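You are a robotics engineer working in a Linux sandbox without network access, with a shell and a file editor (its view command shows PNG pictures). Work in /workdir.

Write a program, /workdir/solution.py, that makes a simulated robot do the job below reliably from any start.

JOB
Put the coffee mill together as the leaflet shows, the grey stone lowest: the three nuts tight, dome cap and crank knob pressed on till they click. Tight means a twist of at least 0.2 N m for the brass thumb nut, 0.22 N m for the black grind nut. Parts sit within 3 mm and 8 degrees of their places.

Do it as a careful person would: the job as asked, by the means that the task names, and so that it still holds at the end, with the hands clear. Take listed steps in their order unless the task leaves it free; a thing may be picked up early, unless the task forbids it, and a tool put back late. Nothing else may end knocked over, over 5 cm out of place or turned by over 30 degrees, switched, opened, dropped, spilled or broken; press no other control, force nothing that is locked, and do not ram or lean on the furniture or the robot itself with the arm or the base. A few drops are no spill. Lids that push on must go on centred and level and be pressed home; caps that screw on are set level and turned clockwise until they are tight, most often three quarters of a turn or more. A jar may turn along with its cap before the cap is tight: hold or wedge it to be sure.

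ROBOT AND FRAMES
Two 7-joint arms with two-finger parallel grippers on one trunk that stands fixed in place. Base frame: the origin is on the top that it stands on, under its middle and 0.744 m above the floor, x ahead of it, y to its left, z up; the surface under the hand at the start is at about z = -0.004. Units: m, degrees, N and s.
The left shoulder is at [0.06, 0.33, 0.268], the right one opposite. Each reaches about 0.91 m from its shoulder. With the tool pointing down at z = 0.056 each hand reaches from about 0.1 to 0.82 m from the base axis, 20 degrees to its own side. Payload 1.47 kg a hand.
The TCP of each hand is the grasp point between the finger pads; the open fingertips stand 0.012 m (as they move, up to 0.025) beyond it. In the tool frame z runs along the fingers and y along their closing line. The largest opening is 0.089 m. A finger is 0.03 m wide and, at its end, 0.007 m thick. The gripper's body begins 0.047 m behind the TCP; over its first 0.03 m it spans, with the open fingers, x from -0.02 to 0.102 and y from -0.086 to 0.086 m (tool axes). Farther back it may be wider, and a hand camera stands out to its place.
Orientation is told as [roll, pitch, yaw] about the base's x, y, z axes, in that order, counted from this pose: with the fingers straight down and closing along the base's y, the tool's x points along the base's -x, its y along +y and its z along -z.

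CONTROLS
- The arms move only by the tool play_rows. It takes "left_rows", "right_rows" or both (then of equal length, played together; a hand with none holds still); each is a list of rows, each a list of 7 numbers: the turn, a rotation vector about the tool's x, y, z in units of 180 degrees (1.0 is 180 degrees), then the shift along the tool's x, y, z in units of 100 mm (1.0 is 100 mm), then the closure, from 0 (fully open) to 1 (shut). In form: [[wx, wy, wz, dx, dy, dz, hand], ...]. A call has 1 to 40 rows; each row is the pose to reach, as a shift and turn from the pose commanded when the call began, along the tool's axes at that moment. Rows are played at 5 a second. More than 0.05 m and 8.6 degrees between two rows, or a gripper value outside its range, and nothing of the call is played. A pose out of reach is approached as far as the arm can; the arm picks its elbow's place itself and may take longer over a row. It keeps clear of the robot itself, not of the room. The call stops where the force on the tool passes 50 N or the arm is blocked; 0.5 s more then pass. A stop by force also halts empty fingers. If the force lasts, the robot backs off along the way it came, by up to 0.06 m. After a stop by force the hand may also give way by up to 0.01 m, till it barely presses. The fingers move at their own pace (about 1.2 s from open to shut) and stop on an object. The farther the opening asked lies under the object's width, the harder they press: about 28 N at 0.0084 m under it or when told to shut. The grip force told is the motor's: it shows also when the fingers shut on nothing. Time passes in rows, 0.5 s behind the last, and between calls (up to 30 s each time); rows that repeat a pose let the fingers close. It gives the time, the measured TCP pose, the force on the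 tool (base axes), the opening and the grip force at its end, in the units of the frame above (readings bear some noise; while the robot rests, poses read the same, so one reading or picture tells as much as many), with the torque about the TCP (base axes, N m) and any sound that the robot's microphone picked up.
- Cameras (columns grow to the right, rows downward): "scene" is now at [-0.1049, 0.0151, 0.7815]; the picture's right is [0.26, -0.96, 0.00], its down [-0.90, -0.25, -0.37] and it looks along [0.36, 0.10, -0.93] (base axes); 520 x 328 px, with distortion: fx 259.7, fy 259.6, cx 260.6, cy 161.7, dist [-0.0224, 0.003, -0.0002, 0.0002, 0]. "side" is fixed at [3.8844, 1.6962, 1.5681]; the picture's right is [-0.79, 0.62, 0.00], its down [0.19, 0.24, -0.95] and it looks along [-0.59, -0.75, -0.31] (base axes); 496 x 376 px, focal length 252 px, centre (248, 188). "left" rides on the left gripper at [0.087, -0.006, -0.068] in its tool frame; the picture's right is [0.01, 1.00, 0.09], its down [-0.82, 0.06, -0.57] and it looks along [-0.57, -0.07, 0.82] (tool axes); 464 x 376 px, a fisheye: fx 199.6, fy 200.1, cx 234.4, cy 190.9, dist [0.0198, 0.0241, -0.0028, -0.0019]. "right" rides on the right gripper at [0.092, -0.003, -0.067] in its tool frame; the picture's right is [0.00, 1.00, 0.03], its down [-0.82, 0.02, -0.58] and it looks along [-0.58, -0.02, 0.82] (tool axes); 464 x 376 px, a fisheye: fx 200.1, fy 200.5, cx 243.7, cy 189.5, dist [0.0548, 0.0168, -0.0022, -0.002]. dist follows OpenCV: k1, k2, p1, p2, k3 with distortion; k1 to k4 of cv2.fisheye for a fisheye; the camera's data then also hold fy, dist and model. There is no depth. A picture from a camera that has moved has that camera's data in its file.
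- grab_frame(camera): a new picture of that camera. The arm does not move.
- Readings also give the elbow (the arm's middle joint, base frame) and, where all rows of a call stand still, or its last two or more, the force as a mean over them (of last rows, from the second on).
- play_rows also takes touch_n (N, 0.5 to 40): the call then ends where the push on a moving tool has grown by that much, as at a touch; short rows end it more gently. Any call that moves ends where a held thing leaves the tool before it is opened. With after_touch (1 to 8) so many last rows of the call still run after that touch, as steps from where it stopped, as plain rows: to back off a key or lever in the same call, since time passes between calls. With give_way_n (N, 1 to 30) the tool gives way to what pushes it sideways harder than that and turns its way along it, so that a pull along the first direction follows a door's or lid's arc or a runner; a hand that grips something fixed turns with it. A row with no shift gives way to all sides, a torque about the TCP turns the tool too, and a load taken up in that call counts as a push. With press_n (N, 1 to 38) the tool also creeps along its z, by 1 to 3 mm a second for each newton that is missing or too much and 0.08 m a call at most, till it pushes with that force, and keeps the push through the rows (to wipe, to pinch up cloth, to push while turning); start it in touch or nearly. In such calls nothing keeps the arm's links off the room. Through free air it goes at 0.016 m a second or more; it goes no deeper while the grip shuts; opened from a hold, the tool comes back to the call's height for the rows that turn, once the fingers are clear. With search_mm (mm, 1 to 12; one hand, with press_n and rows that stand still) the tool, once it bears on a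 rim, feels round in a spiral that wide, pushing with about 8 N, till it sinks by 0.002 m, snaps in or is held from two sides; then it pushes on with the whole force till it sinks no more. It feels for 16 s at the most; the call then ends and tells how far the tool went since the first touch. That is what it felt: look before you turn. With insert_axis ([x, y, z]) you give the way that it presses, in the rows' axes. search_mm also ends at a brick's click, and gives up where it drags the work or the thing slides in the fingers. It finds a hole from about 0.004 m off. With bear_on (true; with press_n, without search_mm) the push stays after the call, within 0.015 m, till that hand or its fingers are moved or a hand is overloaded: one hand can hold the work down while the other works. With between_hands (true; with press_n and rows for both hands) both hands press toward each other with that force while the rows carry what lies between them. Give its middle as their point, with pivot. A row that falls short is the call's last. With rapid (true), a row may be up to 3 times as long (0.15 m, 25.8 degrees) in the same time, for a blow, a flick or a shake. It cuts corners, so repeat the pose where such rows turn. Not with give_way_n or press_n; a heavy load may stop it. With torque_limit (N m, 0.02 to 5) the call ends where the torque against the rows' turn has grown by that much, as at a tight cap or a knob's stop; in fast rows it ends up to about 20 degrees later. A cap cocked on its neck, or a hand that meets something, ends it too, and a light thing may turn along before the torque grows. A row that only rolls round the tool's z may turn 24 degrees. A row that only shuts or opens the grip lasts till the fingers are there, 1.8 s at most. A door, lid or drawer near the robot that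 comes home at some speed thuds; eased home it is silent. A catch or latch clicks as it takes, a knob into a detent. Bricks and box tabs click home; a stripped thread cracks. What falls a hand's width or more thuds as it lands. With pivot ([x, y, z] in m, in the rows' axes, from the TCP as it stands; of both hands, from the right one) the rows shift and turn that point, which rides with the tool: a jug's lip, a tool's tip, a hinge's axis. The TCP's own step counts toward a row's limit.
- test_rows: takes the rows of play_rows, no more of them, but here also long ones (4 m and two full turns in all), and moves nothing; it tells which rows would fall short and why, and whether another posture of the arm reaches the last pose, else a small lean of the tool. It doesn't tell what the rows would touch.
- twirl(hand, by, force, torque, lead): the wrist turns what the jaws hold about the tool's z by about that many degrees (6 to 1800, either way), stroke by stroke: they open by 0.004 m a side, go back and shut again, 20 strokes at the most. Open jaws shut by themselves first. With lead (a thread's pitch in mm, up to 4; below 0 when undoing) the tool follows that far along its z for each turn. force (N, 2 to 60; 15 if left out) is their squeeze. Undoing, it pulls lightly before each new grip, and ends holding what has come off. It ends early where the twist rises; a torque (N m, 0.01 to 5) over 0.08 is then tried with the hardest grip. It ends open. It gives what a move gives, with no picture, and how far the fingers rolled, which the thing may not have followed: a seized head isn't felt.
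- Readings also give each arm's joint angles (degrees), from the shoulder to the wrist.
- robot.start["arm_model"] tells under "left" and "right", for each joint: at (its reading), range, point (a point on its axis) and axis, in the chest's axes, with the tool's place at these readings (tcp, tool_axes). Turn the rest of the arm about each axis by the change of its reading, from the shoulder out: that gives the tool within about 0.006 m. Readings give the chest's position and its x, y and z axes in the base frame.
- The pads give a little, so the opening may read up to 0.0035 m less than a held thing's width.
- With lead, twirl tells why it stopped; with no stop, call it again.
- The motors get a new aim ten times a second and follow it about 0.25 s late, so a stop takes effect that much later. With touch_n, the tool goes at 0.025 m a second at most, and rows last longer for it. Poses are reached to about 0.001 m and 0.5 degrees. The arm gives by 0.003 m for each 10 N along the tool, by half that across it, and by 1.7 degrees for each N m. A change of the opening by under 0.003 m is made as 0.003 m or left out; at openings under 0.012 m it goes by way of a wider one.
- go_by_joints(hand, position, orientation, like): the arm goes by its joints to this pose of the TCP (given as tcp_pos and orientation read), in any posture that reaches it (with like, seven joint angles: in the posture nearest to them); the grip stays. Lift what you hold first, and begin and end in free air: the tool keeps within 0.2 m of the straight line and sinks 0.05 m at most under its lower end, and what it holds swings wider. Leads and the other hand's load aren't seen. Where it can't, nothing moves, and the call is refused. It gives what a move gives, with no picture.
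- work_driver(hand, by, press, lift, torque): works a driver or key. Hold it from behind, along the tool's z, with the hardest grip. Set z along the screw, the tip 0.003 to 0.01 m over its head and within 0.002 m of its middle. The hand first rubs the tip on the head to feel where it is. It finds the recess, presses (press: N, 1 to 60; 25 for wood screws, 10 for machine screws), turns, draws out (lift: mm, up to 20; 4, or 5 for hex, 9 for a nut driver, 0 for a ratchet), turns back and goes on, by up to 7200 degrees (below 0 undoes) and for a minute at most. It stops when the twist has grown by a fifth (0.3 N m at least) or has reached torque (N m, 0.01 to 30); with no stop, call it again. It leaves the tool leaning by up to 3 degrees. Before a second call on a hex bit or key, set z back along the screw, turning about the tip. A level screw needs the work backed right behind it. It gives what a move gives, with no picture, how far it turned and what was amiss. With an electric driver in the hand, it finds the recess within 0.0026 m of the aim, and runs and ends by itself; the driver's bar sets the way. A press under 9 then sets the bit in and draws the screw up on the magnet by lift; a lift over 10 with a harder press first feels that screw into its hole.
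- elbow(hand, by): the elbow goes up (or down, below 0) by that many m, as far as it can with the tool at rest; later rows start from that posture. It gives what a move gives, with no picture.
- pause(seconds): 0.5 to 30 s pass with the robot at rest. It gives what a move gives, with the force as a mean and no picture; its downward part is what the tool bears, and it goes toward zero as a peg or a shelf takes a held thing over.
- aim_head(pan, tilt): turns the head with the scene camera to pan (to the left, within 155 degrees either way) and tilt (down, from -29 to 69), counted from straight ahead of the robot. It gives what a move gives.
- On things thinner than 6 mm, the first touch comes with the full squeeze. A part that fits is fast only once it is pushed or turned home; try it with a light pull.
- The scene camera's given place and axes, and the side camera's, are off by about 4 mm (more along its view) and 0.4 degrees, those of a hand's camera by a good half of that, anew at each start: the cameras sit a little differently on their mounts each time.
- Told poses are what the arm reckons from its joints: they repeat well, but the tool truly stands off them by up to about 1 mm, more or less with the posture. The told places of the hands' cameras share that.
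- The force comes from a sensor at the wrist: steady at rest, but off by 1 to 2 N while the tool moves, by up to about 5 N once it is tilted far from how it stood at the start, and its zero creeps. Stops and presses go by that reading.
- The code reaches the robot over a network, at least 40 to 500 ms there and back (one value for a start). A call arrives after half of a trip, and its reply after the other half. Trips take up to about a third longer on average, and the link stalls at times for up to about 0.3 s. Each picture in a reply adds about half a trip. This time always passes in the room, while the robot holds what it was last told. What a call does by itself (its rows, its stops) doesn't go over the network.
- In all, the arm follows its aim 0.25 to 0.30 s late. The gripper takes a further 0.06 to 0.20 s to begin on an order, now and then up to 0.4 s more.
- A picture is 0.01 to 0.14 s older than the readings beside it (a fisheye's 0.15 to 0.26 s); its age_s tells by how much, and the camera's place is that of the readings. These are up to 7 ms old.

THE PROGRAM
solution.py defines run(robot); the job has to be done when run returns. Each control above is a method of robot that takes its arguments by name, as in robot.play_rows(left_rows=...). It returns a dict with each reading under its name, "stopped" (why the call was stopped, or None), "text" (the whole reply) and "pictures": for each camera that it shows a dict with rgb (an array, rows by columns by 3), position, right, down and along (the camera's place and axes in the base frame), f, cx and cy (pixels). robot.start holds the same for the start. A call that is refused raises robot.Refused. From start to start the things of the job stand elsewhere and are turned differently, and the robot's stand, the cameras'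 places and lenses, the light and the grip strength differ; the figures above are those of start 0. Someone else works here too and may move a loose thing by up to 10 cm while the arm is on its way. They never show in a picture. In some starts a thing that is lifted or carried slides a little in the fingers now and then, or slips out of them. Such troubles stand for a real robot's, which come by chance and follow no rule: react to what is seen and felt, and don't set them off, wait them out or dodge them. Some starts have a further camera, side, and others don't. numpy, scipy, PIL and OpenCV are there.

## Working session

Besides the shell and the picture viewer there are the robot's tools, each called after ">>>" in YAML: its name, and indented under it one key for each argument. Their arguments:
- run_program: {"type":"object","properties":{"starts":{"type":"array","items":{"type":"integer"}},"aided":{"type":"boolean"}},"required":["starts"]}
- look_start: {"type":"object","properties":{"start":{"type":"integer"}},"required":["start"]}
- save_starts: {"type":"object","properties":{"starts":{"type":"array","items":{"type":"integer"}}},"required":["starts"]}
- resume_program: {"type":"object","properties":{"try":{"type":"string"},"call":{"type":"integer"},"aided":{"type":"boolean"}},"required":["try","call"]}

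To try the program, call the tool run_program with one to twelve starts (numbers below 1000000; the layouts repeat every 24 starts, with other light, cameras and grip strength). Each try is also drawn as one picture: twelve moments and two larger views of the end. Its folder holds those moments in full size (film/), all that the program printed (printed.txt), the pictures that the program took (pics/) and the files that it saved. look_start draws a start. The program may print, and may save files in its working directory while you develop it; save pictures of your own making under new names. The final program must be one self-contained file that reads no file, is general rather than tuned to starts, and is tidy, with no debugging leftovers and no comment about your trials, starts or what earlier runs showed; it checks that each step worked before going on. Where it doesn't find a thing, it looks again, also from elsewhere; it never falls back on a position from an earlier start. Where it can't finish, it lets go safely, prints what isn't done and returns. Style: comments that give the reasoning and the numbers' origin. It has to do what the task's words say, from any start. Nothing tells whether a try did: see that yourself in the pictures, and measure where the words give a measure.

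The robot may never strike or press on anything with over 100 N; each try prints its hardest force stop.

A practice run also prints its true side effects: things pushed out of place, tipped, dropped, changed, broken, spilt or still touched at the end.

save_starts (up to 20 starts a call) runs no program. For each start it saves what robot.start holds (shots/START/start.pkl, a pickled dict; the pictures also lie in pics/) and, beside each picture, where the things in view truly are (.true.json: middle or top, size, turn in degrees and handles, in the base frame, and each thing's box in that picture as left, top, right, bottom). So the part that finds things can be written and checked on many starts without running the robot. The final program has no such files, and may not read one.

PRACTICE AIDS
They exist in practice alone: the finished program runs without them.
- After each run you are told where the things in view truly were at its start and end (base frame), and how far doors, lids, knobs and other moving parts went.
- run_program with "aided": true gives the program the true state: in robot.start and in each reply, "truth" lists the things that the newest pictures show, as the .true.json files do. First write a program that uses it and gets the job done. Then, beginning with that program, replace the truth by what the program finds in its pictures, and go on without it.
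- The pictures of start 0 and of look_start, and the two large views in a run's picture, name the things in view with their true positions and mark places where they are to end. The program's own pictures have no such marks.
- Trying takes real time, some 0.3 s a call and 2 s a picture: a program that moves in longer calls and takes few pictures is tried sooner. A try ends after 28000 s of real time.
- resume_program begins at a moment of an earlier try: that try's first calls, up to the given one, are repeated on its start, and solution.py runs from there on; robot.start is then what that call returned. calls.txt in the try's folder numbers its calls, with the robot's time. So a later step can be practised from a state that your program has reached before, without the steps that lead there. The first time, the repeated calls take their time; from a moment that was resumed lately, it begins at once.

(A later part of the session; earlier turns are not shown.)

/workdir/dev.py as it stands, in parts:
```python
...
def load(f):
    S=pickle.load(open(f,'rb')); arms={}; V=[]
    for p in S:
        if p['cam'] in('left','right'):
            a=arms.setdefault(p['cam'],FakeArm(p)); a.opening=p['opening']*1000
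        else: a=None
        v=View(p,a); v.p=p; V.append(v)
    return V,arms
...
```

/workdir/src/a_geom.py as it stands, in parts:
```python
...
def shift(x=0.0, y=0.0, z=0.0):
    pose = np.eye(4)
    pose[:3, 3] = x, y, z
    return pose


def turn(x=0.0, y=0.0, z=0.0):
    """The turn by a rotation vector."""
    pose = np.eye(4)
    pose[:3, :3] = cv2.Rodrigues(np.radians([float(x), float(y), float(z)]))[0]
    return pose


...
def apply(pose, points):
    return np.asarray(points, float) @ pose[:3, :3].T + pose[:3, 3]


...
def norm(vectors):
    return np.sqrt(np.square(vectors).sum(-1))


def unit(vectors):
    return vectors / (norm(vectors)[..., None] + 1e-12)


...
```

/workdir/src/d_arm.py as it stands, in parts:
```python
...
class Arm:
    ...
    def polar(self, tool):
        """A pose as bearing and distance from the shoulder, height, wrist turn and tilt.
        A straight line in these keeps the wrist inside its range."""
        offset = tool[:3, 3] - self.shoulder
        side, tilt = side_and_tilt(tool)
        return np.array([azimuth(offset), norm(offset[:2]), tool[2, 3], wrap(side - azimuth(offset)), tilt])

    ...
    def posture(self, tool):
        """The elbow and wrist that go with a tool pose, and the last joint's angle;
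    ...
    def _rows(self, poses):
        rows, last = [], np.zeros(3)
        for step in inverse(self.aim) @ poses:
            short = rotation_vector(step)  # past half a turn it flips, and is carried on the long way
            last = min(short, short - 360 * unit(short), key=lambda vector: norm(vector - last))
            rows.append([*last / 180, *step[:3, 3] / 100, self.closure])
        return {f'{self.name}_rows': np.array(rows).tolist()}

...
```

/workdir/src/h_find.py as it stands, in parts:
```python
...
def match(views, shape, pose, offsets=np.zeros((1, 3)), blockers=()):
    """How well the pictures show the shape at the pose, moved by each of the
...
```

```bash
cd /workdir && cat src/h_find.py src/d_arm.py
```

```text
from g_world import *  # DEV

# ----------------------------------------------------------------------------
# Finding the parts
# ----------------------------------------------------------------------------

# A part scores 0.35 to 0.85 where it lies; other things seldom come to 0.3.
WEAK_MATCH, PLAIN_MATCH = 0.22, 0.55


def match(views, shape, pose, offsets=np.zeros((1, 3)), blockers=()):
    """How well the pictures show the shape at the pose, moved by each of the
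    offsets: the share of its edges that are there times that of its colour."""
    edges, colour, edge_count, colour_count = 0.0, 0.0, 3.0, 1.0
    for view in views:
        back = inverse(view.camera)
        slides = (view.pixels(pose[:3, 3] + offsets) - view.pixels(pose[:3, 3]))[:, None]
        found = trace(view, shape, back @ pose, [(other, back @ where) for other, where in blockers])
        found.pixels = found.pixels + slides
        edges, edge_count = edges + edge_support(view, found) @ found.weights, edge_count + found.weights.sum()
        index = shape.skin_seen(apply(inverse(pose), view.camera[:3, 3]))
        points = apply(pose, shape.skin[index])
        pixels = view.pixels(points)
        # Steel mirrors the light above; its flanks show whatever is around.
        free = view.free(pixels) & ((shape.material[index] != 'steel') | (shape.skin_normal[index] @ pose[2, :3] > 0.9))
        for other, where in blockers:
            free &= ~other.hides(apply(inverse(where), points), apply(inverse(where), view.camera[:3, 3]))
        for material in set(shape.material) - {None}:
            chosen = pixels[free & (shape.material[index] == material)]
            colour, colour_count = colour + view.likeness(chosen + slides, material).sum(1), colour_count + len(chosen)
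    return np.maximum(edges / edge_count, np.zeros(len(offsets))) * colour / colour_count


def refine(views, kind, pose, spread=3.0, blockers=()):
    """Fits a lying part's place and turn to the edges in the pictures."""
    def posed(q):
        return shift(*pose[:2, 3] + q[:2]) @ turn(z=q[2]) @ shift(*-pose[:2, 3]) @ pose

    def sights(q):
        return [(view, kind.shape, inverse(view.camera) @ posed(q),
                 [(other, inverse(view.camera) @ where) for other, where in blockers]) for view in views]

    turns = kind.period or 5 < lean_of(pose) < 175
    return posed(fit(sights, (spread, spread, 3 * spread if turns else 0.001), (3, 2, 1.5, 1.5)))


def knob_outward(views, shape, pose):
    """Only the brass knob tells the drawer's ends apart. Where the knob would be hidden, nothing speaks against it."""
    def evidence(pose):
        total = 0.0
        for view in views:
            index = shape.skin_seen(apply(inverse(pose), view.camera[:3, 3]))
            pixels = view.pixels(apply(pose, shape.skin[index[shape.material[index] == 'brass']]))
            total += (view.likeness(pixels, 'brass') - 0.5 * view.likeness(pixels, 'table') - 0.1) @ view.free(pixels)
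        return total

    return max(pose, pose @ turn(z=180), key=evidence)


def locate(views, world, kind, spot, rest):
    """The part's best (match, pose) close to a spot, lying at the given rest."""
    views = nearest_views([view for view in views if world.shows(view, spot[None] + UP * 8)[0]], spot, 3)
    if not views:
        return 0.0, None
    step = np.clip(norm(views[0].camera[:3, 3] - spot) / 140, 1.5, 3)  # 1.5 pixels
    radius = norm(apply(kind.resting(rest), kind.shape.points)[:, :2]).max()
    line = np.arange(-1, 1.01, step / max(12, radius / 3)) * max(12, radius / 3)
    offsets = np.stack(np.meshgrid(line, line, 0.0), axis=-1).reshape(-1, 3)
    heights = world.support(spot + offsets)
    blockers = [(shape, pose) for shape, pose in world.fixtures()[:1] if norm(pose[:2, 3] - spot[:2]) < 200]
    yaw_step = np.clip(np.degrees(2.5 * step / radius), 6, 15)
    tries = []
    for height, yaw in itertools.product(np.unique(heights), np.arange(0, kind.period_at(rest) or 1, yaw_step)):
        pose, level = shift(*spot[:2], height) @ turn(z=yaw) @ kind.resting(rest), offsets[heights == height]
        scores = match(views, kind.shape, pose, level, blockers)
        tries.append((scores.max(), shift(*level[scores.argmax()]) @ pose))
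    poses = [refine(views, kind, pose, blockers=blockers) for _, pose in sorted(tries, key=first_item)[-3:]]
    if kind.name == 'drawer':
        poses = [knob_outward(views, kind.shape, pose) for pose in poses]
    usual = 1.0 if rest == kind.rests[0] else 0.8
    return max(((usual * match(views, kind.shape, pose, blockers=blockers)[0], pose) for pose in poses),
               key=first_item)


def hold_seen(view, kind, hold):
    """The tool's pose in a held part's frame as the picture shows it. The fingers fix the part
    along their closing line; it can only slide along their faces and swing about that line."""
    held = inverse(hold)
    pinch = shift(z=fingertip(kind.width) - 5)

    def posed(q):
        return shift(q[0], 0, q[1]) @ pinch @ turn(y=q[2]) @ inverse(pinch) @ held @ turn(z=q[3])

    def score(q):
        return match([view], kind.shape, view.tool @ posed(q))[0]

    def fitted(guess, spread):
        return guess + fit(lambda q: [(view, kind.shape, inverse(view.arm.mount) @ posed(guess + q), ())], spread)

    # Only a big part shows its tilt and turn well enough to improve on how it lay.
    steady = np.zeros(4)
    if np.ptp(kind.shape.points, axis=0).max() > 42:
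        steady = fitted(steady, (0.3, 0.3, 1.5, 1.5 if kind.period else 0.001))
    slides = np.stack(np.meshgrid(np.arange(-9, 9.1), 0.0, np.arange(-6, 12.1)), axis=-1).reshape(-1, 3)
    tries = []
    for swing in range(-24, 25, 4):
        scores = match([view], kind.shape, view.tool @ posed([0, 0, swing, 0]), slides @ view.tool[:3, :3].T)
        scores *= 1 - np.abs(slides @ view.tool[:2, :3].T).sum(1) / 100 - abs(swing) / 200
        tries.append((scores.max(), np.r_[slides[scores.argmax(), ::2], swing, 0]))
    slid = fitted(max(tries, key=first_item)[1], (0.5, 0.5, 2, 2 if kind.period else 0.001))
    log('inhand', kind.name, round(score(np.zeros(4)), 2), steady, round(score(steady), 2), slid, round(score(slid), 2))  # DEV
    return inverse(posed(slid if score(slid) > 1.25 * score(steady) + 0.02 else steady))


def likely_spots(views, world, kind, rest, points, vacant, shown):
    """Spots where the part's colour fills its width and ends there, the likeliest first."""
    skin = apply(kind.resting(rest), kind.shape.skin[kind.shape.skin_seen(kind.resting(rest)[2, :3] * 1e4)])
    heat = np.zeros(vacant.shape, np.float32)
    tints = ('brass', 'lit brass') if kind.shape.material[0] == 'brass' else kind.shape.material[:1]
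    for tint in tints:
        heat[world.table] += mosaic(views, points[world.table] + UP * np.median(skin[:, 2]), tint, shown)
    for height in np.unique(points[vacant, 2]):  # it has to stand out from what it lies on
        level = points[..., 2] == height
        heat[level] -= np.median(heat[level & vacant]) * (np.count_nonzero(level) > 200)
    spun = np.vstack([apply(turn(z=yaw), skin[norm(skin[:, :2]) < 0.55 * kind.width]) for yaw in range(0, 360, 10)])
    core = np.histogram2d(*spun[:, :2].T, bins=(np.arange(-14, 16) - 0.5) * COARSE)[0]
    rim = (ndimage.binary_dilation(core, disc(3)) & ~ndimage.binary_dilation(core, disc(2))).astype(np.uint8)
    # The rim's brightest point counts too, so that lines such as the table's edge drop out.
    heat = (cv2.filter2D(heat, -1, core / core.sum() - 0.3 * rim / rim.sum())
            - 0.5 * cv2.dilate(cv2.filter2D(heat, -1, core / core.sum()), rim)) * vacant
    while heat.max() > 0.01:
        spot = points[np.unravel_index(heat.argmax(), heat.shape)]
        heat[norm(points[..., :2] - spot[:2]) < max(20, kind.width * 0.6)] = 0
        yield spot


def search(views, world, kind, near=None, wrong=()):
    """The part's best (match, pose) on the table, or near a point, where no other part is known to be."""
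    points = grid()
    points[..., 2] = world.support(points)
    vacant = world.table & (world.fixed[cells(world.fixed, points)] < points[..., 2] + 20)
    taken = np.full(vacant.shape, world.NOTHING)
    for part in [*world.loose, *wrong]:
        if part.pose is not None:
            draw(taken, part.kind.shape.corners, part.pose)
    vacant &= cv2.dilate(taken, disc(1)) == world.NOTHING
    if near is not None:
        vacant &= norm(points[..., :2] - near[:2]) < 200
    shown = [world.shows(view, points[world.table] + UP * 8) for view in views]
    best = 0.0, None
    L.results = []  # DEV
    for rest in kind.rests:
        spots = likely_spots(views, world, kind, rest, points, vacant, shown)
        for count, spot in zip(range(16 if rest == kind.rests[0] else 5), spots):
            if best[0] > PLAIN_MATCH - 0.02 * count:  # the less likely the spots, the sooner content
                break
            score, pose = locate(views, world, kind, spot, rest)
            L.results.append((score, pose))  # DEV
            if score > best[0] and vacant[cells(vacant, Part(kind, pose).middle)]:
                best = score, pose
    return best
from c_view import *  # DEV

# ----------------------------------------------------------------------------
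# The arms
# ----------------------------------------------------------------------------


class Trouble(Exception):
    """A step did not work out; it may be tried again."""


class Arm:
    """One arm with its gripper and camera, kept with its elbow up."""

    # From robot.start["arm_model"]: shoulder to elbow and elbow to wrist (each bent
    # away from its joint's axis), the wrist's side offset, and wrist to TCP.
    UPPER_ARM, FOREARM, FOREARM_BEND, WRIST_OFFSET, HAND = 297.7, 351.2, 12.75, 76.0, 247.0

    def __init__(self, robot, name):
        self.robot, self.name = robot, name
        self.outward = 1 if name == 'left' else -1
        self.shoulder = np.array([60.0, 330.0 * self.outward, 268.0])
        self.reply = robot.pause(seconds=0.5)
        self.closure = max(0.0, 1 - self.opening / FULL_OPENING)
        self.told_mount = inverse(self.tool) @ View(self._picture()).told
        self.mount = self.told_mount.copy()
        self.mill = None  # the mill's pose as this arm reckons it
        self.aim = self.tool  # the commanded pose, from which rows count

    def reading(self, name):
        return np.array(self.reply[f'{self.name}_{name}'], float)

    @property
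    def tool(self):
        roll, pitch, yaw = self.reading('orientation')
        return shift(*self.reading('tcp_pos') * 1000) @ turn(z=yaw) @ turn(y=pitch) @ turn(x=roll) @ turn(y=180)

    @property
    def opening(self):
        return float(self.reading('opening')) * 1000

    @property
    def twist(self):
        """The torque that the tool puts on a thing, clockwise seen from above."""
        return float(self.reading('ft_torque')[2])

    def call(self, control, **arguments):
        self.reply = getattr(self.robot, control)(**arguments)
        log_call(self, control, arguments)  # DEV
        return self.reply['stopped']

    def _picture(self):
        return self.robot.grab_frame(camera=self.name)['pictures'][self.name]

    def look(self):
        self.call('pause', seconds=0.5)  # a picture is up to 0.26 s older than its readings
        return log_view(View(self._picture(), self))  # DEV
        return View(self._picture(), self)

    def polar(self, tool):
        """A pose as bearing and distance from the shoulder, height, wrist turn and tilt.
        A straight line in these keeps the wrist inside its range."""
        offset = tool[:3, 3] - self.shoulder
        side, tilt = side_and_tilt(tool)
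        return np.array([azimuth(offset), norm(offset[:2]), tool[2, 3], wrap(side - azimuth(offset)), tilt])

    def from_polar(self, bearing, distance, height, twist, tilt):
        point = self.shoulder * [1, 1, 0] + heading(bearing) * distance + UP * height
        return tool_pose(point, bearing + twist, tilt)

    def posture(self, tool):
        """The elbow and wrist that go with a tool pose, and the last joint's angle;
        None where the arm does not reach the pose with its elbow up."""
        axis = tool[:3, 2]
        hub = tool[:3, 3] - self.HAND * axis - self.shoulder
        ahead = forearm = unit(hub * [1, 1, 0])
        for _ in range(5):  # the wrist's offset lies in the plane of forearm and tool
            offset = unit(forearm - (forearm @ axis) * axis + 0.1 * (ahead - (ahead @ axis) * axis))
            wrist = hub - self.WRIST_OFFSET * offset
            span = norm(wrist)
            if not 150 < span < 644 or wrist @ ahead < 65 or offset @ (ahead + UP / 2) < 0.3:
                return None  # folded up (139 mm), stretched (649 mm) or flipped over
            along = (span ** 2 + self.UPPER_ARM ** 2 - self.FOREARM ** 2) / (2 * span)
            outward = wrist / span
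            upward = unit(UP - outward * outward[2])
            elbow = outward * along + upward * np.sqrt(self.UPPER_ARM ** 2 - along ** 2)
            dip = np.arctan2(elbow @ upward, span - along) + np.radians(self.FOREARM_BEND)
            forearm = outward * np.cos(dip) - upward * np.sin(dip)
        roll = np.degrees(np.arctan2(offset @ tool[:3, 1], offset @ tool[:3, 0]))
        return elbow + self.shoulder, wrist + self.shoulder, roll

    def reaches(self, tool, wrist_range=160):
        """The last joint turns by 175 degrees either way; some of that is kept in hand."""
        posture = self.posture(tool)
        bearing, _, _, twist, _ = self.polar(tool)
        return posture is not None and max(abs(posture[2]), abs(twist)) < wrist_range and abs(bearing) < 170

    def _rows(self, poses):
        rows, last = [], np.zeros(3)
        for step in inverse(self.aim) @ poses:
            short = rotation_vector(step)  # past half a turn it flips, and is carried on the long way
            last = min(short, short - 360 * unit(short), key=lambda vector: norm(vector - last))
            rows.append([*last / 180, *step[:3, 3] / 100, self.closure])
        return {f'{self.name}_rows': np.array(rows).tolist()}

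    def allows(self, poses):
        """Whether the robot, which also keeps clear of itself, would go along the poses."""
        poses = poses[::-1][::len(poses) // 30 + 1][::-1]
        try:
            text = self.robot.test_rows(**self._rows(poses))['text']  # DEV
            if 'every row is in reach' not in text: log('   test', self.name, self.polar(poses[-1]), len(poses), text[:200].replace('\n', ' '))  # DEV
            return 'every row is in reach' in text  # DEV
            return 'every row is in reach' in self.robot.test_rows(**self._rows(poses))['text']
        except self.robot.Refused:
            return False

    def play(self, poses, **options):
        """Plays poses as rows; returns why that stopped, or None."""
        for start in range(0, len(poses), 40):
            batch = poses[start:start + 40]
            stopped = self.call('play_rows', **self._rows(batch), **options)
            way, self.aim = unit(batch[-1][:3, 3] - self.aim[:3, 3]), batch[-1]
            missed = self.tool[:3, 3] - self.aim[:3, 3]
            if stopped and "row's line" in stopped:
                self.aim = shift(*way * (way @ missed)) @ self.aim
            elif stopped or 'press_n' in options:
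                self.aim = self.tool
            elif norm(missed) > 4 + 0.3 * options.get('touch_n', 10):  # the arm gives 0.3 mm to the newton
                self.aim, stopped = self.tool, 'the arm fell short'
            if stopped:
                return stopped
        return None

    def line(self, goal, step=25.0):
        change = inverse(self.aim) @ goal
        count = int(max(norm(change[:3, 3]) / step, norm(rotation_vector(change)) / 8)) + 1
        return [between(self.aim, goal, (k + 1) / count) for k in range(count)]

    def move(self, poses):
        """Plays poses through free air."""
        stopped = self.play(poses)
        if stopped:
            raise Trouble(stopped)

    def rise(self, by, step=25.0):
        self.move(self.line(shift(z=by) @ self.aim, step))

    def feel(self, goal, force=4, step=5.0):
        """Goes toward the goal until it touches something; returns how far it stayed short."""
        self.play(self.line(goal, step), touch_n=force)
        return norm((goal - self.aim)[:3, 3])

    def grip(self, opening, wait=True):
        self.closure = float(np.clip(1 - opening / FULL_OPENING, 0, 1))
        if wait:
            self.play([self.aim])

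    def _by_joints(self, goal, like):
        angles = Rotation.from_matrix((goal @ turn(y=180))[:3, :3]).as_euler('xyz', degrees=True)
        try:
            stopped = self.call('go_by_joints', hand=self.name, position=(goal[:3, 3] / 1000).tolist(),
                                orientation=angles.tolist(), like=[float(angle) for angle in like])
        except self.robot.Refused:
            log('REFUSED go_by_joints')  # DEV
            return False
        self.aim = self.tool if stopped else goal
        return not stopped

    def true_up(self):
        """Rows are relative, and stops leave the robot's commanded pose a little off
        the one kept here. A move by the joints is absolute and makes them one again."""
        self._by_joints(self.aim, self.reading('joint angles'))

    def unfold(self, goal):
        """Goes by the joints into the posture with the elbow straight above the arm's line."""
        bearing, _, _, twist, _ = self.polar(goal)
        return self._by_joints(goal, [-bearing * self.outward, -10, 0, 110, 0, 80, twist * self.outward])
```

```bash
cd /workdir && cat src/e_parts.py && cat src/devlog.py && cat hl.sh rs.sh lg.sh && ls runs/028_start96 runs/028_start96/film
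```

```text
from d_arm import *  # DEV

# ----------------------------------------------------------------------------
# The mill and its parts. Sizes were measured in close pictures; all of them share
# one scale factor, which is found anew on the mill's body.
# ----------------------------------------------------------------------------

# The mill's frame: on the table under the spindle, x to the right and y to the back
# as seen from the drawer's side.
PLATE, DECK, BOSS_TOP, PILLAR_TOP, STUD_TOP, SPINDLE_TOP = 8, 60, 76, 96.3, 113.6, 192
STUD_X, FRONT = 68, -49.5


def on_front(half_width, z0, z1):
    return np.array([[-half_width, FRONT, z0], [half_width, FRONT, z0],
                     [half_width, FRONT, z1], [-half_width, FRONT, z1]])


BODY = Shape(
    [(box(-105, 105, -100, 60, 0, PLATE), 'dark'), (box(-84.8, 84.8, FRONT, -FRONT, PLATE, DECK), 'dark'),
     (box(-5.5, 5.5, -5.5, 5.5, DECK, BOSS_TOP), None), (rod(2.5, BOSS_TOP, SPINDLE_TOP), None)]
    + [(rod(7.9, DECK, PILLAR_TOP, x), None) for x in (STUD_X, -STUD_X)]
    + [(rod(2.2, PILLAR_TOP, STUD_TOP, x), None) for x in (STUD_X, -STUD_X)],
    [(on_front(55.6, 44.9, 57.4), None), (on_front(29.3, PLATE, 44.8), None)]
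    + [(ring(2.9, 9.7, x, y), None) for x in (96, -96) for y in (48, -88)], spacing=4)

BOARD = Shape([(box(-125, 125, -40, 40, 0, 8), 'wood'), (box(-53, -45, -24, 24, 8, 16), 'wood'),
               (rod(2.3, 8, 26, x=-100), 'wood')], spacing=6)


def flat(outline):
    """The same mark, facing down."""
    return outline[::-1]


def bored(solids, hole, height, spacing=2.0):
    """A shape with a hole through it, given by its outline at z = 0."""
    return Shape(solids, [(hole + UP * height, None), (flat(hole), None)], spacing)


def drawer_knob(points):
    return apply(shift(z=19) @ turn(x=90), points)


@dataclass(eq=False)
class Kind:
    """A sort of part. Its frame is at its foot, on the axis that it is mounted by."""
    name: str
    shape: Shape
    width: float  # between the fingers
    hold: float  # the fingertips' height above its foot
    seat: float  # its foot's height in the finished mill
    period: float = 0  # the turn about z after which it looks the same; 0 for a round part
    rests: tuple = (0,)  # the angles about its y at which it can lie still, the usual one first
    sides: tuple = tuple(range(0, 360, 15))  # where the hand's camera may be
    tilts: tuple = (0,)  # of the hand while mounting it; the spindle is longer than the fingers
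    short: float = 0  # how far above its seat it stops until it is screwed or pressed

    @property
    def height(self):
        return self.shape.points[:, 2].max()

    def scaled(self, factor):
        return replace(self, shape=self.shape.scaled(factor), width=self.width * factor,
                       hold=self.hold * factor, seat=self.seat * factor)

    def period_at(self, rest):
        """On its side, a part with like ends looks the same after half a turn."""
        return self.period if rest % 180 == 0 else 360 if 180 in self.rests else 180

    def resting(self, rest):
        """Its pose when it lies with its middle over the origin of a level surface."""
        pose = turn(y=rest) @ shift(z=-self.height / 2)
        return shift(z=-apply(pose, self.shape.points)[:, 2].min()) @ pose


@dataclass(eq=False)
class Part:
    kind: Kind
    pose: np.ndarray = None  # None while it is not known where the part lies
    last_seen: np.ndarray = None  # where to look for it first

    @property
    def middle(self):
        return apply(self.pose, UP * self.kind.height / 2)

    @property
    def rest(self):
        return min(self.kind.rests, key=lambda rest: abs(rest - lean_of(self.pose)))


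SQUARE_HOLE, ROUND_HOLE = square(12.6, 0), ring(3.1, 0)
DRAWER_HALF, DRAWER_KNOB, CRANK_PIN, PIN_TOP = 38.3, 58.3, 76, 21

THUMB_NUT = Kind('thumb nut', bored([(rod(12.45, 4, 15), 'brass'), (rod(8, 0, 4), None)], ROUND_HOLE, 15),
                 width=24.8, hold=5, seat=98.5, rests=(0, 90, 180), short=5.5)

# In the leaflet's order.
KINDS = (
    Kind('drawer', Shape([(box(-28.2, 28.2, -DRAWER_HALF, DRAWER_HALF, 0, 33), 'wood'),
                          (drawer_knob(rod(3.5, DRAWER_HALF, 48)), None),
                          (drawer_knob(lathe((3.5, 46.5), (8, 50), (8, 55), (4, DRAWER_KNOB))), 'brass')],
                         [(rectangle(-24.3, 24.3, -34.4, 34.4, 33), 'wood')], 3),
         width=56.4, hold=12, seat=PLATE, period=360, sides=(90, 270), tilts=(0, -25)),
    Kind('grey stone', bored([(rod(24.1, 0, 16), 'grey')], SQUARE_HOLE, 16),
         width=48.2, hold=4, seat=DECK, period=90, tilts=(33,)),
    Kind('sleeve', bored([(box(-5.6, 5.6, -5.6, 5.6, 0, 77), 'steel')], ROUND_HOLE, 77),
         width=11.5, hold=57, seat=BOSS_TOP, period=90, rests=(0, 90), sides=(0, 90, 180, 270)),
    Kind('white stone', bored([(rod(24.1, 0, 16), 'white')], SQUARE_HOLE, 16),
         width=48.2, hold=4, seat=BOSS_TOP, period=90, tilts=(33,)),
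    Kind('casing', Shape([(rod(28.6, 0, 36), 'brass')], [(ring(24.9, 36), None)]),
         width=57.2, hold=20, seat=DECK, rests=(0, 90), tilts=(33,)),
    Kind('hopper', Shape([(box(-80.2, 80.2, -28.5, 28.5, 0, 2.5), 'copper'),
                          (lathe((20, 2.5), (25.3, 19), (28.2, 36)), 'copper')],
                         [(ring(26.3, 36), None)] + [(ring(3.9, 2.5, x), None) for x in (STUD_X, -STUD_X)]),
         width=56.4, hold=29, seat=96, period=180, sides=tuple(range(0, 360, 45)), tilts=(33,)),
    THUMB_NUT,
    THUMB_NUT,
    Kind('worm', bored([(rod(10.6, 0, 48), 'steel')], SQUARE_HOLE, 48),
         width=21.2, hold=41, seat=92, period=90, rests=(0, 90)),
    Kind('crank', bored([(rod(15.1, 0, 14), 'brass'), (box(-35.9, -12, -7.3, 7.3, 0, 12), 'brass'),
                         (box(12, 83, -5.1, 5.1, 0, 6.5), 'brass'),
                         (rod(2.8, 6.5, PIN_TOP, x=CRANK_PIN), None)], SQUARE_HOLE, 14),
         width=30.2, hold=2, seat=140, period=360, sides=(0, 180)),
    Kind('washer', Shape([(rod(12, 0, 3), 'steel')], [(ring(3.1, 3), None)], 2),
         width=24, hold=-3, seat=154),
    Kind('spacer', bored([(rod(8, 0, 12), 'red')], ROUND_HOLE, 12),
         width=16, hold=2, seat=157, rests=(0, 90)),
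    Kind('grind nut', bored([(rod(17.6, 0, 13), 'black')], ROUND_HOLE, 13),
         width=35.8, hold=2, seat=168.5, rests=(0, 90), short=5),
    Kind('cap', Shape([(lathe((7.9, 0), (7.9, 12), (4, 16)), 'brass')], [(flat(ROUND_HOLE), None)], 2),
         width=16, hold=3, seat=182.4, rests=(0, 90, 180), short=2),
    Kind('knob', Shape([(rod(8.5, 0, 18), 'dark'), (lathe((8.5, 18), (14, 25), (14, 32), (7, 38)), 'dark')],
                       [(flat(ROUND_HOLE), None)], 2),
         width=28, hold=20, seat=144.5, rests=(78, 0, 180), short=1),
)
import pickle, time, numpy as np
np.set_printoptions(suppress=True,linewidth=170,precision=2)
class L: n=0; views=0; tag=''; on=False; t0=time.time(); truth=None; calls=0
def log(*a):
    if L.on:
        with open('log.txt','a') as f: print(*a,file=f)
    else: print(*a)
class Counting:
    def __init__(s,r): s._r=r; s.start=r.start; s.Refused=r.Refused; L.on=True; L.t0=time.time(); L.calls=0; L.views=0
    def __getattr__(s,n):
        f=getattr(s._r,n)
        def g(**k):
            L.calls+=1; r=f(**k); L.truth=r.get('truth'); return r
        return g
KNOWN=('left','right','clock','chest','head')
def log_call(arm,control,a):
    if control=='pause': return
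    r=arm.reply; o={k:(len(v) if k.endswith('rows') else np.round(v,2).tolist() if not isinstance(v,(str,bool)) else v) for k,v in a.items() if k not in('hand','like')}
    extra=[l for l in r['text'].split('\n') if not l.startswith(KNOWN) or l.startswith(('left hand','right hand'))]
    log(f"   #{L.calls} t{r['clock']} r{time.time()-L.t0:.0f} {control} {o} p{arm.tool[:3,3]} o{arm.reading('orientation')} w{arm.opening:.1f} g{arm.reading('grip_force')} F{arm.reading('wrist_force')} T{arm.reading('ft_torque')} j{arm.reading('joint angles').round().astype(int).tolist()}",' | '.join(extra))
def log_view(v):
    if L.on:
        with open('views.pkl','ab') as f:
            pickle.dump(dict(rgb=v.rgb,told=v.told,focal=v.focal,centre=v.centre,dist=v.distortion,opening=v.opening,arm=v.arm.name,told_mount=v.arm.told_mount,mount=v.arm.mount,tag=L.tag,truth=L.truth,call=L.calls),f)
        log(f'   #{L.calls} view {L.views} {v.arm.name} {L.tag}')
    v.number=L.views; L.views+=1
    return v
NAMES={'grounds drawer':'drawer','grey bed stone':'grey stone','white runner stone':'white stone','square drive sleeve':'sleeve','stone casing':'casing','copper hopper':'hopper','feed worm':'worm','mill crank':'crank','thrust washer':'washer','red spacer':'spacer','brass thumb nut':'thumb nut','black grind nut':'grind nut','dome cap':'cap','crank knob':'knob'}
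from a_geom import *
def versus(kind,pose,frame=np.eye(4)):
    T=[t for t in L.truth or [] if NAMES.get(t['name'])==kind.name]
    if not T or pose is None: return ''
    p=kind.shape.points; c=apply(pose,(p.min(0)+p.max(0))/2); t=min(T,key=lambda t:norm(np.array(t['centre'])*1000-c))
    return f"err{(c-np.array(t['centre'])*1000)@frame[:3,:3]} yaw {wrap(azimuth(pose[:3,1])-90-t['yaw'],kind.period or 360):.0f} lean {lean_of(pose):.0f}/{t['tilt']}"
def log_part(what,part,score):
    log(what,part.kind.name,f'{score:.2f}',None if part.pose is None else part.middle.round(),versus(part.kind,part.pose))
def log_held(job,arm,what,old=None):
    part,hold=job.load
    log(what,part.kind.name,f'w{arm.opening-part.kind.width:.1f}',*([versus(part.kind,arm.tool@inverse(hold),arm.tool),'| was',versus(part.kind,arm.tool@inverse(old),arm.tool)] if old is not None else []))
def log_state(job):
    w=copy.copy(job.world); w.charts=w.ground=w.fixed=None
    log(f'STATE call {L.calls} mounted {len(w.mounted)} t{max(a.reply["clock"] for a in job.arms)} r{time.time()-L.t0:.0f} cpu{time.process_time():.0f}')
    import gzip
    if L.on: pickle.dump((w,[(a.mount,a.mill) for a in job.arms],job.active and job.active.name),gzip.open(f'state{len(w.mounted)}.pkl','wb',1))
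def restore(job,Planner):
    import gzip
    if not getattr(L,'resume',None): return False
    job.world,A,act=pickle.load(gzip.open(L.resume))
    for a,x in zip(job.arms,A):
        a.mount,a.mill=x
        if a.name==act: job.active=a
    job.planner=Planner(job.world,job.arms,job.approachable); job.world.redraw(); return True
def log_end(job):
    if job.world is None: return
    L.tag='end'; w=job.world; T={}
    if 'truth' not in job.robot.start: return
    for v in range(2):
        for t in (job.robot.grab_frame(camera='scene')['truth'] if v==0 else job.look_at(apply(w.mill,UP*100),200,1) and L.truth): T[t['name'],tuple(t['centre'])]=t
    job.park()
    log('END',f'scale {w.scale:.3f}','; '.join(f"{NAMES[t['name']]} {(apply(inverse(w.mill),np.r_[t['centre'][:2],t['foot_top_z'][0]]*1000)/w.scale).round().astype(int).tolist()} {wrap(t['yaw']-azimuth(w.mill[:3,0]),90):.0f}"+(f" T{t['tilt']}" if t['tilt'] else '') for t in T.values() if t['name'] in NAMES))
#!/bin/bash
# high-level log: hl.sh RUN START [width]
grep -v '^   #' runs/$1_start$2/log.txt | sed -e 's/  */ /g' -e 's/\[ /[/g' -e 's/ \]/]/g' -e 's/\([0-9]\.[0-9][0-9]\)[0-9]\+/\1/g' | cut -c1-${3:-200}
#!/bin/bash
# summary of a run: troubles, refused tests, twists, end
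for d in runs/$1_start*; do s=${d##*start}; echo "== $s $(grep STATE $d/log.txt | tail -1 | cut -d' ' -f3-) tests $(grep -c '^   test' $d/log.txt) searches $(grep -c search_mm $d/log.txt) plans $(grep -c ^PLAN $d/log.txt)"
./hl.sh $1 $s 500 | grep '^TROUBLE\|^END\|^crank\|REFUSED' | sed -e "s/; the commanded pose.*//" -e 's/TROUBLE /T /' -e 's/^\(crank crank [-0-9.]*\).*/\1/' | uniq -c | sed 's/^ *1 //;s/^ *//' ; done
#!/bin/bash
# lg.sh RUN START FROM TO [width]: calls FROM..TO
awk -v a=$3 -v b=$4 '/^   #/{n=substr($1,2)+0} n>=a&&n<=b' runs/$1_start$2/log.txt | sed -e 's/ j\[[^]]*\]//' -e "s/{'\(l\|r\)[a-z]*_rows': /{\1/" -e 's/  */ /g' -e 's/: the force on the tool changed by as much.*got//' -e 's/ r[0-9]* play_rows//' -e 's/\[ /[/g' -e 's/ \]/]/g' -e "s/ r[0-9]* go_by_joints {[^}]*}/ GBJ/" -e "s/'//g" -e 's/; the commanded pose is now the measured one//' -e 's/ (\(left\|right\) hand)//'| cut -c1-${5:-230}
runs/028_start96:
calls.txt
film
film.png
log.txt
pics
printed.txt
solution.py
views.pkl

runs/028_start96/film:
00_0s.png
01_22s.png
02_42s.png
03_61s.png
04_78s.png
05_94s.png
06_108s.png
07_128s.png
08_158s.png
09_190s.png
10_214s.png
11_238s.png
```

```bash
cd /workdir && tail -5 runs/028_start96/printed.txt; tail -12 runs/028_start96/calls.txt | cut -c1-300; ls runs/028_start96/*.txt; tail -14 runs/028_start96/log.txt | cut -c1-330
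```

```text
Stopped at the drawer: stopped in row 9 (left hand): the arm was blocked (upper arm on something outside); the commanded pose is now the measured one. Not done: drawer, grey stone, sleeve, white stone, casing, hopper, thumb nut, thumb nut, worm, crank, washer, spacer, grind nut, cap, knob.
159 204.9 s play_rows
160 205.7 s play_rows
161 214.0 s play_rows
162 214.1 s grab_frame
163 214.3 s test_rows
164 223.0 s play_rows
165 225.2 s play_rows
166 226.1 s go_by_joints
167 227.2 s pause
168 227.3 s grab_frame
169 236.0 s play_rows
170 238.1 s play_rows
runs/028_start96/calls.txt
runs/028_start96/log.txt
runs/028_start96/printed.txt
   #152 view 37 left calibrate
   #154 t199.5 r159 play_rows {'left_rows': 12} p[190.2 151.1 236.3] o[  0.    0.3 151. ] w88.7 g0.1 F[0.  0.4 0.2] T[-0.06 -0.01  0.  ] j[16, -62, 28, 155, 24, 84, -2] 
   #155 t200.3 r160 go_by_joints {'position': [0.19, 0.15, 0.24], 'orientation': [0.0, -0.0, 150.99]} p[190.1 151.2 236. ] o[  0.    0.2 150.8] w88.7 g0.1 F[0.1 0.5 0.2] T[-0.08  0.01  0.01] j[16, -62, 27, 156, 24, 84, -2] 
   #157 view 38 left calibrate
   #159 t204.9 r164 play_rows {'left_rows': 12} p[187.4 149.7 230.7] o[  -1.1   18.3 -148.7] w88.7 g0.1 F[ 0.8 -0.3  0.3] T[0.03 0.15 0.05] j[7, -79, 46, 155, 30, 87, 56] the left upper arm leant on something, up to 99 N | hardest press of base, trunk or arm so far: 96 N | stops so far: 1 | stopped in row 9 (left hand): the arm 
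   #160 t205.7 r165 play_rows {'left_rows': 1} p[187.2 150.  230.5] o[   0.    18.3 -148.3] w88.7 g0.1 F[0.6 0.1 0.1] T[-0.03  0.09  0.03] j[8, -80, 46, 156, 30, 87, 56] hardest press of base, trunk or arm so far: 96 N | stops so far: 1
   #161 t214.0 r170 play_rows {'left_rows': 38} p[203.2 724.6 419.7] o[  -0.1    0.  -110.1] w88.7 g0.0 F[0.3 0.1 0. ] T[-0.02  0.06  0.01] j[-63, -9, -6, 95, -1, 94, 1] hardest press of base, trunk or arm so far: 96 N | stops so far: 1
   #164 t223.0 r176 play_rows {'right_rows': 40} p[400.2  -1.1 289.1] o[ -0.1 -16.3 143.5] w88.7 g0.1 F[ 0.2 -0.1  0. ] T[0.04 0.01 0.  ] j[-3, 3, 40, 105, 14, 78, 70] hardest press of base, trunk or arm so far: 96 N | stops so far: 1
   #165 t225.2 r178 play_rows {'right_rows': 8} p[247.  117.8 289. ] o[ -0.1 -19.8 150.4] w88.7 g0.1 F[ 0.7 -0.2 -0.4] T[0.03 0.1  0.  ] j[9, 1, 50, 108, 20, 73, 82] hardest press of base, trunk or arm so far: 96 N | stops so far: 1
   #166 t226.1 r178 go_by_joints {'position': [0.25, 0.12, 0.29], 'orientation': [0.0, -20.0, 150.0]} p[248.8 116.2 286.1] o[ -0.2 -19.9 150. ] w88.7 g0.0 F[-0.3  0.   0. ] T[ 0.01 -0.06 -0.02] j[9, 1, 49, 108, 20, 72, 82] hardest press of base, trunk or arm so far: 96 N | stops so far: 1
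   #168 view 39 right end
   #169 t236.0 r185 play_rows {'right_rows': 40} p[ 338.4 -657.7  285.7] o[ -0.2  -2.9 116.2] w88.7 g0.1 F[ 0.1 -0.5 -0.3] T[ 0.09  0.   -0.01] j[-40, -7, -9, 114, 0, 75, 14] hardest press of base, trunk or arm so far: 96 N | stops so far: 1
   #170 t238.1 r186 play_rows {'right_rows': 7} p[ 203.2 -724.8  419.2] o[ -0.2  -0.2 110.1] w88.7 g0.2 F[ 0.5  0.2 -0.1] T[0.01 0.05 0.  ] j[-48, -9, -20, 95, -3, 94, 2] hardest press of base, trunk or arm so far: 96 N | stops so far: 1
END scale 1.057 drawer [-25, 150, -2] -40; grey stone [-249, 175, -2] 40; white stone [291, 60, -2] 21; sleeve [147, -31, 7] -10; casing [-158, 66, -2] -42; hopper [-200, -90, -2] -23; worm [-261, -197, -2] 41; crank [-321, 39, -2] -37; washer [214, -46, 14] 1; spacer [73, -203, -2] 37; thumb nut [404, -249, -2] 5; thumb nut [29
```

```bash
cd /workdir && ./lg.sh 028 96 130 161 200 | grep -v view; grep -E '^   #1(3|4|5)[0-9] ' runs/028_start96/log.txt | grep -o '^   #[0-9]*\|j\[[^]]*\]' | tr '\n' ' '; python -c "
from PIL import Image
a=Image.open('runs/028_start96/film/09_190s.png'); print(a.size)"; ls shots/0/pics
```

```text
 test right [74.89 498.38 236.01 -25. 20.] 20 right hand would fall short: row 5, 6, 7, 8, 9, 10, 11, 12, 13, 14, 15, 16, 17, 18, 19, 20 (row 5: the arm would meet the other arm; short by 0.0 m and 7.
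 test right [74.89 498.38 236.01 -45. 20.] 23 right hand would fall short: row 5, 6, 7, 8, 9, 10, 11, 12, 13, 14, 15, 16, 17, 18, 19, 20, 21, 22, 23 (row 5: the arm would meet the other arm; short by 
 test right [74.89 498.38 236.01 -65. 20.] 25 right hand would fall short: row 5, 6, 7, 8, 9, 10, 11, 12, 13, 14, 15, 16, 17, 18, 19, 20, 21, 22, 23, 24, 25 (row 5: the arm would meet the other arm; s
 #135 t162.2 {r1} p[190.1 150.5 249.] o[0.1 -20.1 10.] w6.0 g1.8 F[0.4 -0.5 0.] T[0.05 0.03 0.01] 
 #136 t163.4 {r3} p[189.3 151. 247.4] o[0.2 -0.1 0.] w0.0 g22.5 F[0. -0.3 -0.4] T[0.05 -0.01 -0.01] 
 #137 t164.3 {r1} p[189.5 150.9 245.] o[0.2 -0.2 0.] w0.0 g22.3 F[-0.2 -0.3 -0.3] T[0.04 -0.04 0.] 
 #138 t165.1 GBJ p[189.6 150.9 245.2] o[0.2 -0.2 0.] w0.0 g22.9 F[-0.2 -0.4 -0.3] T[0.05 -0.05 0.] 
 #139 t167.7 {r12, touch_n: 3} p[190.3 150.4 223.8] o[0.1 -0.2 0.] w0.0 g22.8 F[0.2 -0.4 0.1] T[0.03 0.04 0.] stopped in row 10
 #140 t168.9 {r2} p[189.8 150.8 248.6] o[0.2 -0.2 0.] w0.0 g22.4 F[0.2 -0.3 0.] T[0.05 0.01 -0.01] 
 #141 t177.6 {r40} p[401. -603.9 248.2] o[-0.3 0. 163.9] w0.0 g22.7 F[0.3 -0.3 -0.3] T[0.05 0.04 0.] 
 #142 t180.4 {r11} p[203. -724.6 419.7] o[-0.2 -0.2 110.1] w0.0 g23.1 F[-0.1 0.1 -0.4] T[0. -0.02 -0.02] 
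 #144 t189.8 {l39} p[194. 151.3 235.4] o[0.1 -0.1 11.2] w88.7 g0.0 F[0.1 0.2 0.1] T[-0.03 0. 0.01] 
 #145 t190.7 GBJ p[190.3 150.7 235.8] o[0. -0.2 11.1] w88.7 g0.1 F[0.2 0.3 0.3] T[-0.04 0.04 0.02] 
 #149 t194.2 {l8} p[190.6 151.2 236.3] o[-0.1 30. 61.1] w88.7 g0.0 F[-0.4 0.2 0.] T[-0.09 -0.03 0.04] 
 #150 t195.1 GBJ p[190.4 151.2 236.3] o[-0.2 29.9 61.] w88.7 g0.0 F[-0.6 0.2 0.1] T[-0.08 -0.06 0.06] 
 #154 t199.5 {l12} p[190.2 151.1 236.3] o[0. 0.3 151.] w88.7 g0.1 F[0. 0.4 0.2] T[-0.06 -0.01 0.] 
 #155 t200.3 GBJ p[190.1 151.2 236.] o[0. 0.2 150.8] w88.7 g0.1 F[0.1 0.5 0.2] T[-0.08 0.01 0.01] 
 #159 t204.9 {l12} p[187.4 149.7 230.7] o[-1.1 18.3 -148.7] w88.7 g0.1 F[0.8 -0.3 0.3] T[0.03 0.15 0.05] the left upper arm leant on something, up to 99 N | hardest press of base, trunk or arm so far:
 #160 t205.7 {l1} p[187.2 150. 230.5] o[0. 18.3 -148.3] w88.7 g0.1 F[0.6 0.1 0.1] T[-0.03 0.09 0.03] hardest press of base, trunk or arm so far: 96 N | stops so far: 1
 #161 t214.0 {l38} p[203.2 724.6 419.7] o[-0.1 0. -110.1] w88.7 g0.0 F[0.3 0.1 0.] T[-0.02 0.06 0.01] hardest press of base, trunk or arm so far: 96 N | stops so far: 1
   #130    #135 j[17, 0, 66, 117, -22, 59, -97]    #136 j[15, 10, 64, 108, -10, 68, -98]    #137 j[15, 10, 64, 108, -10, 67, -98]    #138 j[15, 10, 64, 108, -10, 67, -98]    #139 j[16, 12, 63, 111, -12, 64, -97]    #140 j[15, 10, 64, 108, -10, 68, -98]    #141 j[-41, -7, 2, 121, 0, 66, -23]    #142 j[-61, -9, -8, 94, -1, 94, 1]    #144 j[61, -54, -6, 156, -5, 77, -110]    #145 j[61, -54, -5, 157, -5, 77, -110]    #147    #149 j[45, -63, -18, 164, 15, 74, -87]    #150 j[45, -63, -17, 164, 15, 74, -87]    #152    #154 j[16, -62, 28, 155, 24, 84, -2]    #155 j[16, -62, 27, 156, 24, 84, -2]    #157    #159 j[7, -79, 46, 155, 30, 87, 56] (640, 400)
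000_left.json
000_left.png
000_left.true.json
000_right.json
000_right.png
000_right.true.json
000_scene.json
000_scene.png
000_scene.true.json
000_side.json
000_side.png
000_side.true.json
```

View /workdir/runs/028_start96/film/09_190s.png

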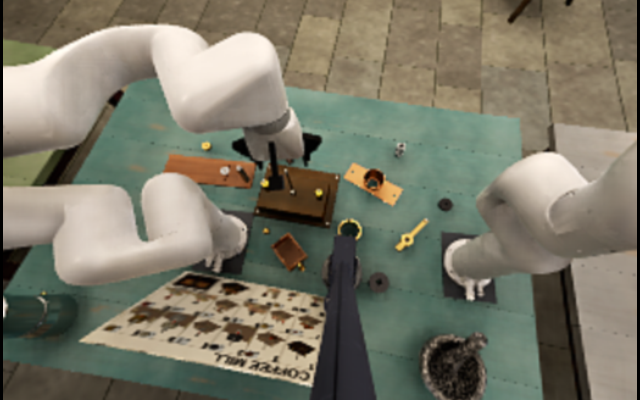

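```bash
cd /workdir && cat > t_post.py <<'E'
import sys,re,glob,pickle; sys.path.insert(0,'src')
from j_job import *
S=pickle.load(open('shots/0/start.pkl','rb'))
AM=S['arm_model']
def fk(name,q):
    m=AM[name]; J=m['joints'] if 'joints' in m else m
    T=np.eye(4); P=[];AX=[]
    for j,a in zip(J,q):
        p=np.array(j['point'])*1000+[0,0,268]; ax=np.array(j['axis'])
        P.append(apply(T,p)); AX.append(T[:3,:3]@ax)
        R=np.eye(4); R[:3,:3]=Rotation.from_rotvec(np.radians(a-j['at'])*ax).as_matrix()
        T=T@shift(*p)@R@shift(*-p)
    return np.array(P),np.array(AX),apply(T,np.array(m['tcp'])*1000+[0,0,268])
class FA(Arm):
    def __init__(s,name): s.name=name; s.outward=1 if name=='left' else -1; s.shoulder=np.array([60,330.*s.outward,268])
def calls(pat):
    for f in sorted(glob.glob(pat)):
        for l in open(f):
            m=re.match(r"   #(\d+) .* play_rows \{'(\w+)_rows.* p\[(.*?)\] o\[(.*?)\].* j\[(.*?)\]",l)
            if m:
                r,p,y=np.array(m[4].split(),float)
                yield f,int(m[1]),m[2],shift(*np.array(m[3].split(),float))@turn(z=y)@turn(y=p)@turn(x=r)@turn(y=180),np.array(m[5].split(','),float)
if __name__=='__main__':
    print(AM['left'].keys() if isinstance(AM['left'],dict) else 0)
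    rows=[]
    for f,n,name,tool,q in calls('runs/02[678]_start*/log.txt'):
        a=FA(name); P,AX,tcp=fk(name,q); ps=a.posture(tool)
        if ps is None: print('none',f,n,a.polar(tool).round(),q); continue
        e,w,_=ps; el=P[3]-AX[3]*((P[3]-a.shoulder)@AX[3]); wr=P[5]-AX[5]*((P[5]-P[4])@AX[5])
        o=unit(wr-a.shoulder); up=unit(UP-o*o[2]); v=el-a.shoulder
        sw=np.degrees(np.arctan2(v@np.cross(o,up),v@up))
        rows.append([*a.polar(tool),sw*a.outward,e[2],el[2],norm(e-el),norm(w-wr),*q,int(f.split('start')[1].split('/')[0]),n]); rows[-1][0]*=a.outward
    R=np.array(rows); np.set_printoptions(precision=0,linewidth=200)
    print(len(R)); print('bear dist z twist tilt swivel ez_model ez_real de dw q.. start call')
    for col,sg in ((5,1),(5,-1),(7,1),(11,1),(9,-1)):
        seen=set(); print('--',col)
        for r in R[np.argsort(sg*R[:,col])]:
            k=(r[-2],r[0]//20,r[1]//60)
            if k not in seen: seen.add(k); print(r.round().astype(int).tolist())
            if len(seen)>=6: break
E
python t_post.py
```

```text
dict_keys(['at', 'range', 'point', 'axis', 'slides', 'tcp', 'tool_axes'])Traceback (most recent call last):
  File "/workdir/t_post.py", line 27, in <module>
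    a=FA(name); P,AX,tcp=fk(name,q); ps=a.posture(tool)
                         ~~^^^^^^^^
  File "/workdir/t_post.py", line 9, in fk
    p=np.array(j['point'])*1000+[0,0,268]; ax=np.array(j['axis'])
               ~^^^^^^^^^
TypeError: string indices must be integers, not 'str'
```

```bash
cd /workdir && python - <<'E'
s=open('t_post.py').read()
s=s.replace("J=m['joints'] if 'joints' in m else m","J=[dict(at=a,point=p,axis=x) for a,p,x in zip(m['at'],m['point'],m['axis'])]").replace("    print(AM['left'].keys() if isinstance(AM['left'],dict) else 0)\n","    print(AM['left']['range'])\n")
open('t_post.py','w').write(s)
E
python t_post.py
```

```text
[[-175.0, 175.0], [-116.0, 118.0], [-175.0, 175.0], [-3.0, 181.0], [-175.0, 175.0], [-95.0, 178.0], [-175.0, 175.0]]
none runs/028_start100/log.txt 1027 [-65. 699.  20. -85. -55.] [  38.   82.   33.   40.   21.   76. -110.]
none runs/028_start100/log.txt 1030 [-65. 699.  19. -85. -55.] [  38.   82.   33.   40.   21.   76. -110.]
none runs/028_start100/log.txt 1187 [ 64. 668. 145.  27.  11.] [ 60.  71.  35.  20. -37. 102. -20.]
none runs/028_start100/log.txt 1188 [ 64. 669. 135.  26.  11.] [ 57.  68.  34.  29. -34.  98. -18.]
none runs/028_start100/log.txt 1189 [ 64. 671. 124.  26.  11.] [ 58.  70.  33.  26. -34.  98. -18.]
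none runs/028_start100/log.txt 1190 [ 64. 671. 124.  26.  11.] [ 58.  70.  32.  26. -34.  98. -18.]
none runs/028_start100/log.txt 1195 [ 64. 669. 136.  26.  11.] [ 61.  72.  32.  19. -34. 102. -20.]
5274
bear dist z twist tilt swivel ez_model ez_real de dw q.. start call
-- 5
[85, 271, 341, 0, -25, -147, 442, 251, 513, 92, -144, 103, 164, 142, -63, 140, 76, 113, 523]
[30, 271, 340, 0, -25, -138, 441, 266, 489, 86, -98, 100, 161, 143, -62, 132, 72, 113, 520]
[70, 420, 421, 0, 0, -123, 566, 380, 329, 74, -117, 76, 143, 86, -71, 142, 56, 113, 526]
[-20, 270, 340, 0, -25, -117, 442, 300, 427, 77, -68, 93, 155, 145, -57, 115, 62, 113, 517]
[29, 594, 78, 64, 33, -110, 416, 238, 221, 51, -75, 99, 108, 66, -72, 106, 88, 113, 659]
[42, 520, 341, 0, -25, -108, 566, 327, 378, 62, -106, 85, 130, 112, -90, 108, 47, 113, 502]
-- 5
[-41, 377, 294, 101, 0, 79, 562, 414, 313, 59, -54, -66, 56, 121, 51, 103, 54, 109, 870]
[-55, 220, 230, 86, -18, 79, 491, 355, 326, 69, 8, -80, 46, 156, 30, 87, 56, 96, 160]
[-65, 318, 340, 0, -25, 77, 485, 391, 306, 56, -3, -74, 33, 144, 52, 88, -46, 100, 1076]
[-41, 273, 202, 115, -30, 74, 560, 388, 330, 68, -23, -70, 66, 142, 29, 85, 87, 103, 164]
[-46, 549, 96, -76, 0, 71, 515, 370, 260, 54, -73, -69, 94, 103, 71, 81, 36, 108, 908]
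[-31, 531, 258, -66, 0, 68, 546, 434, 227, 49, -87, -57, 82, 94, 56, 94, 30, 108, 907]
-- 7
[29, 594, 22, 65, 33, -102, 396, 224, 224, 59, -78, 100, 98, 68, -69, 97, 86, 113, 665]
[85, 271, 341, 0, -25, -147, 442, 251, 513, 92, -144, 103, 164, 142, -63, 140, 76, 113, 523]
[-26, 362, 101, 57, 33, -96, 549, 259, 399, 83, -64, 93, 97, 125, -56, 95, 96, 113, 677]
[-16, 533, 86, 76, 33, -93, 487, 266, 308, 67, -52, 91, 93, 96, -58, 85, 103, 113, 683]
[30, 271, 340, 0, -25, -138, 441, 266, 489, 86, -98, 100, 161, 143, -62, 132, 72, 113, 520]
[-65, 698, 49, -85, -55, -33, 298, 292, 35, 7, 37, 77, 34, 44, 22, 75, -109, 100, 1031]
-- 11
[-55, 220, 230, 86, -18, 79, 491, 355, 326, 69, 8, -80, 46, 156, 30, 87, 56, 96, 160]
[85, 260, 340, 0, -25, -69, 431, 386, 234, 48, -37, -76, -21, 150, -36, 84, 37, 103, 1058]
[85, 249, 340, 0, -25, -63, 418, 387, 196, 44, -46, -76, -18, 152, -30, 80, 30, 115, 53]
[85, 250, 340, 0, -25, -60, 420, 392, 195, 42, -46, -75, -18, 152, -30, 81, 30, 108, 102]
[85, 250, 341, 0, -25, -59, 420, 392, 192, 38, -46, -75, -17, 152, -30, 80, 31, 104, 53]
[85, 249, 340, 0, -25, -60, 420, 392, 195, 41, -46, -75, -18, 152, -30, 81, 30, 118, 53]
-- 9
[85, 271, 341, 0, -25, -147, 442, 251, 513, 92, -144, 103, 164, 142, -63, 140, 76, 113, 523]
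[-36, 480, 148, 54, -45, -60, 558, 411, 293, 91, -64, 60, 85, 140, -40, 25, -44, 103, 454]
[30, 271, 340, 0, -25, -138, 441, 266, 489, 86, -98, 100, 161, 143, -62, 132, 72, 113, 520]
[-26, 361, 236, 57, 33, -100, 563, 300, 383, 84, -58, 88, 114, 116, -42, 106, 103, 113, 672]
[-43, 527, 25, 32, -25, -22, 515, 489, 133, 83, -7, 34, 41, 131, -36, 5, -14, 113, 248]
[-26, 359, 132, 69, 34, -84, 558, 319, 367, 82, -71, 81, 96, 130, -45, 83, 101, 113, 703]
```

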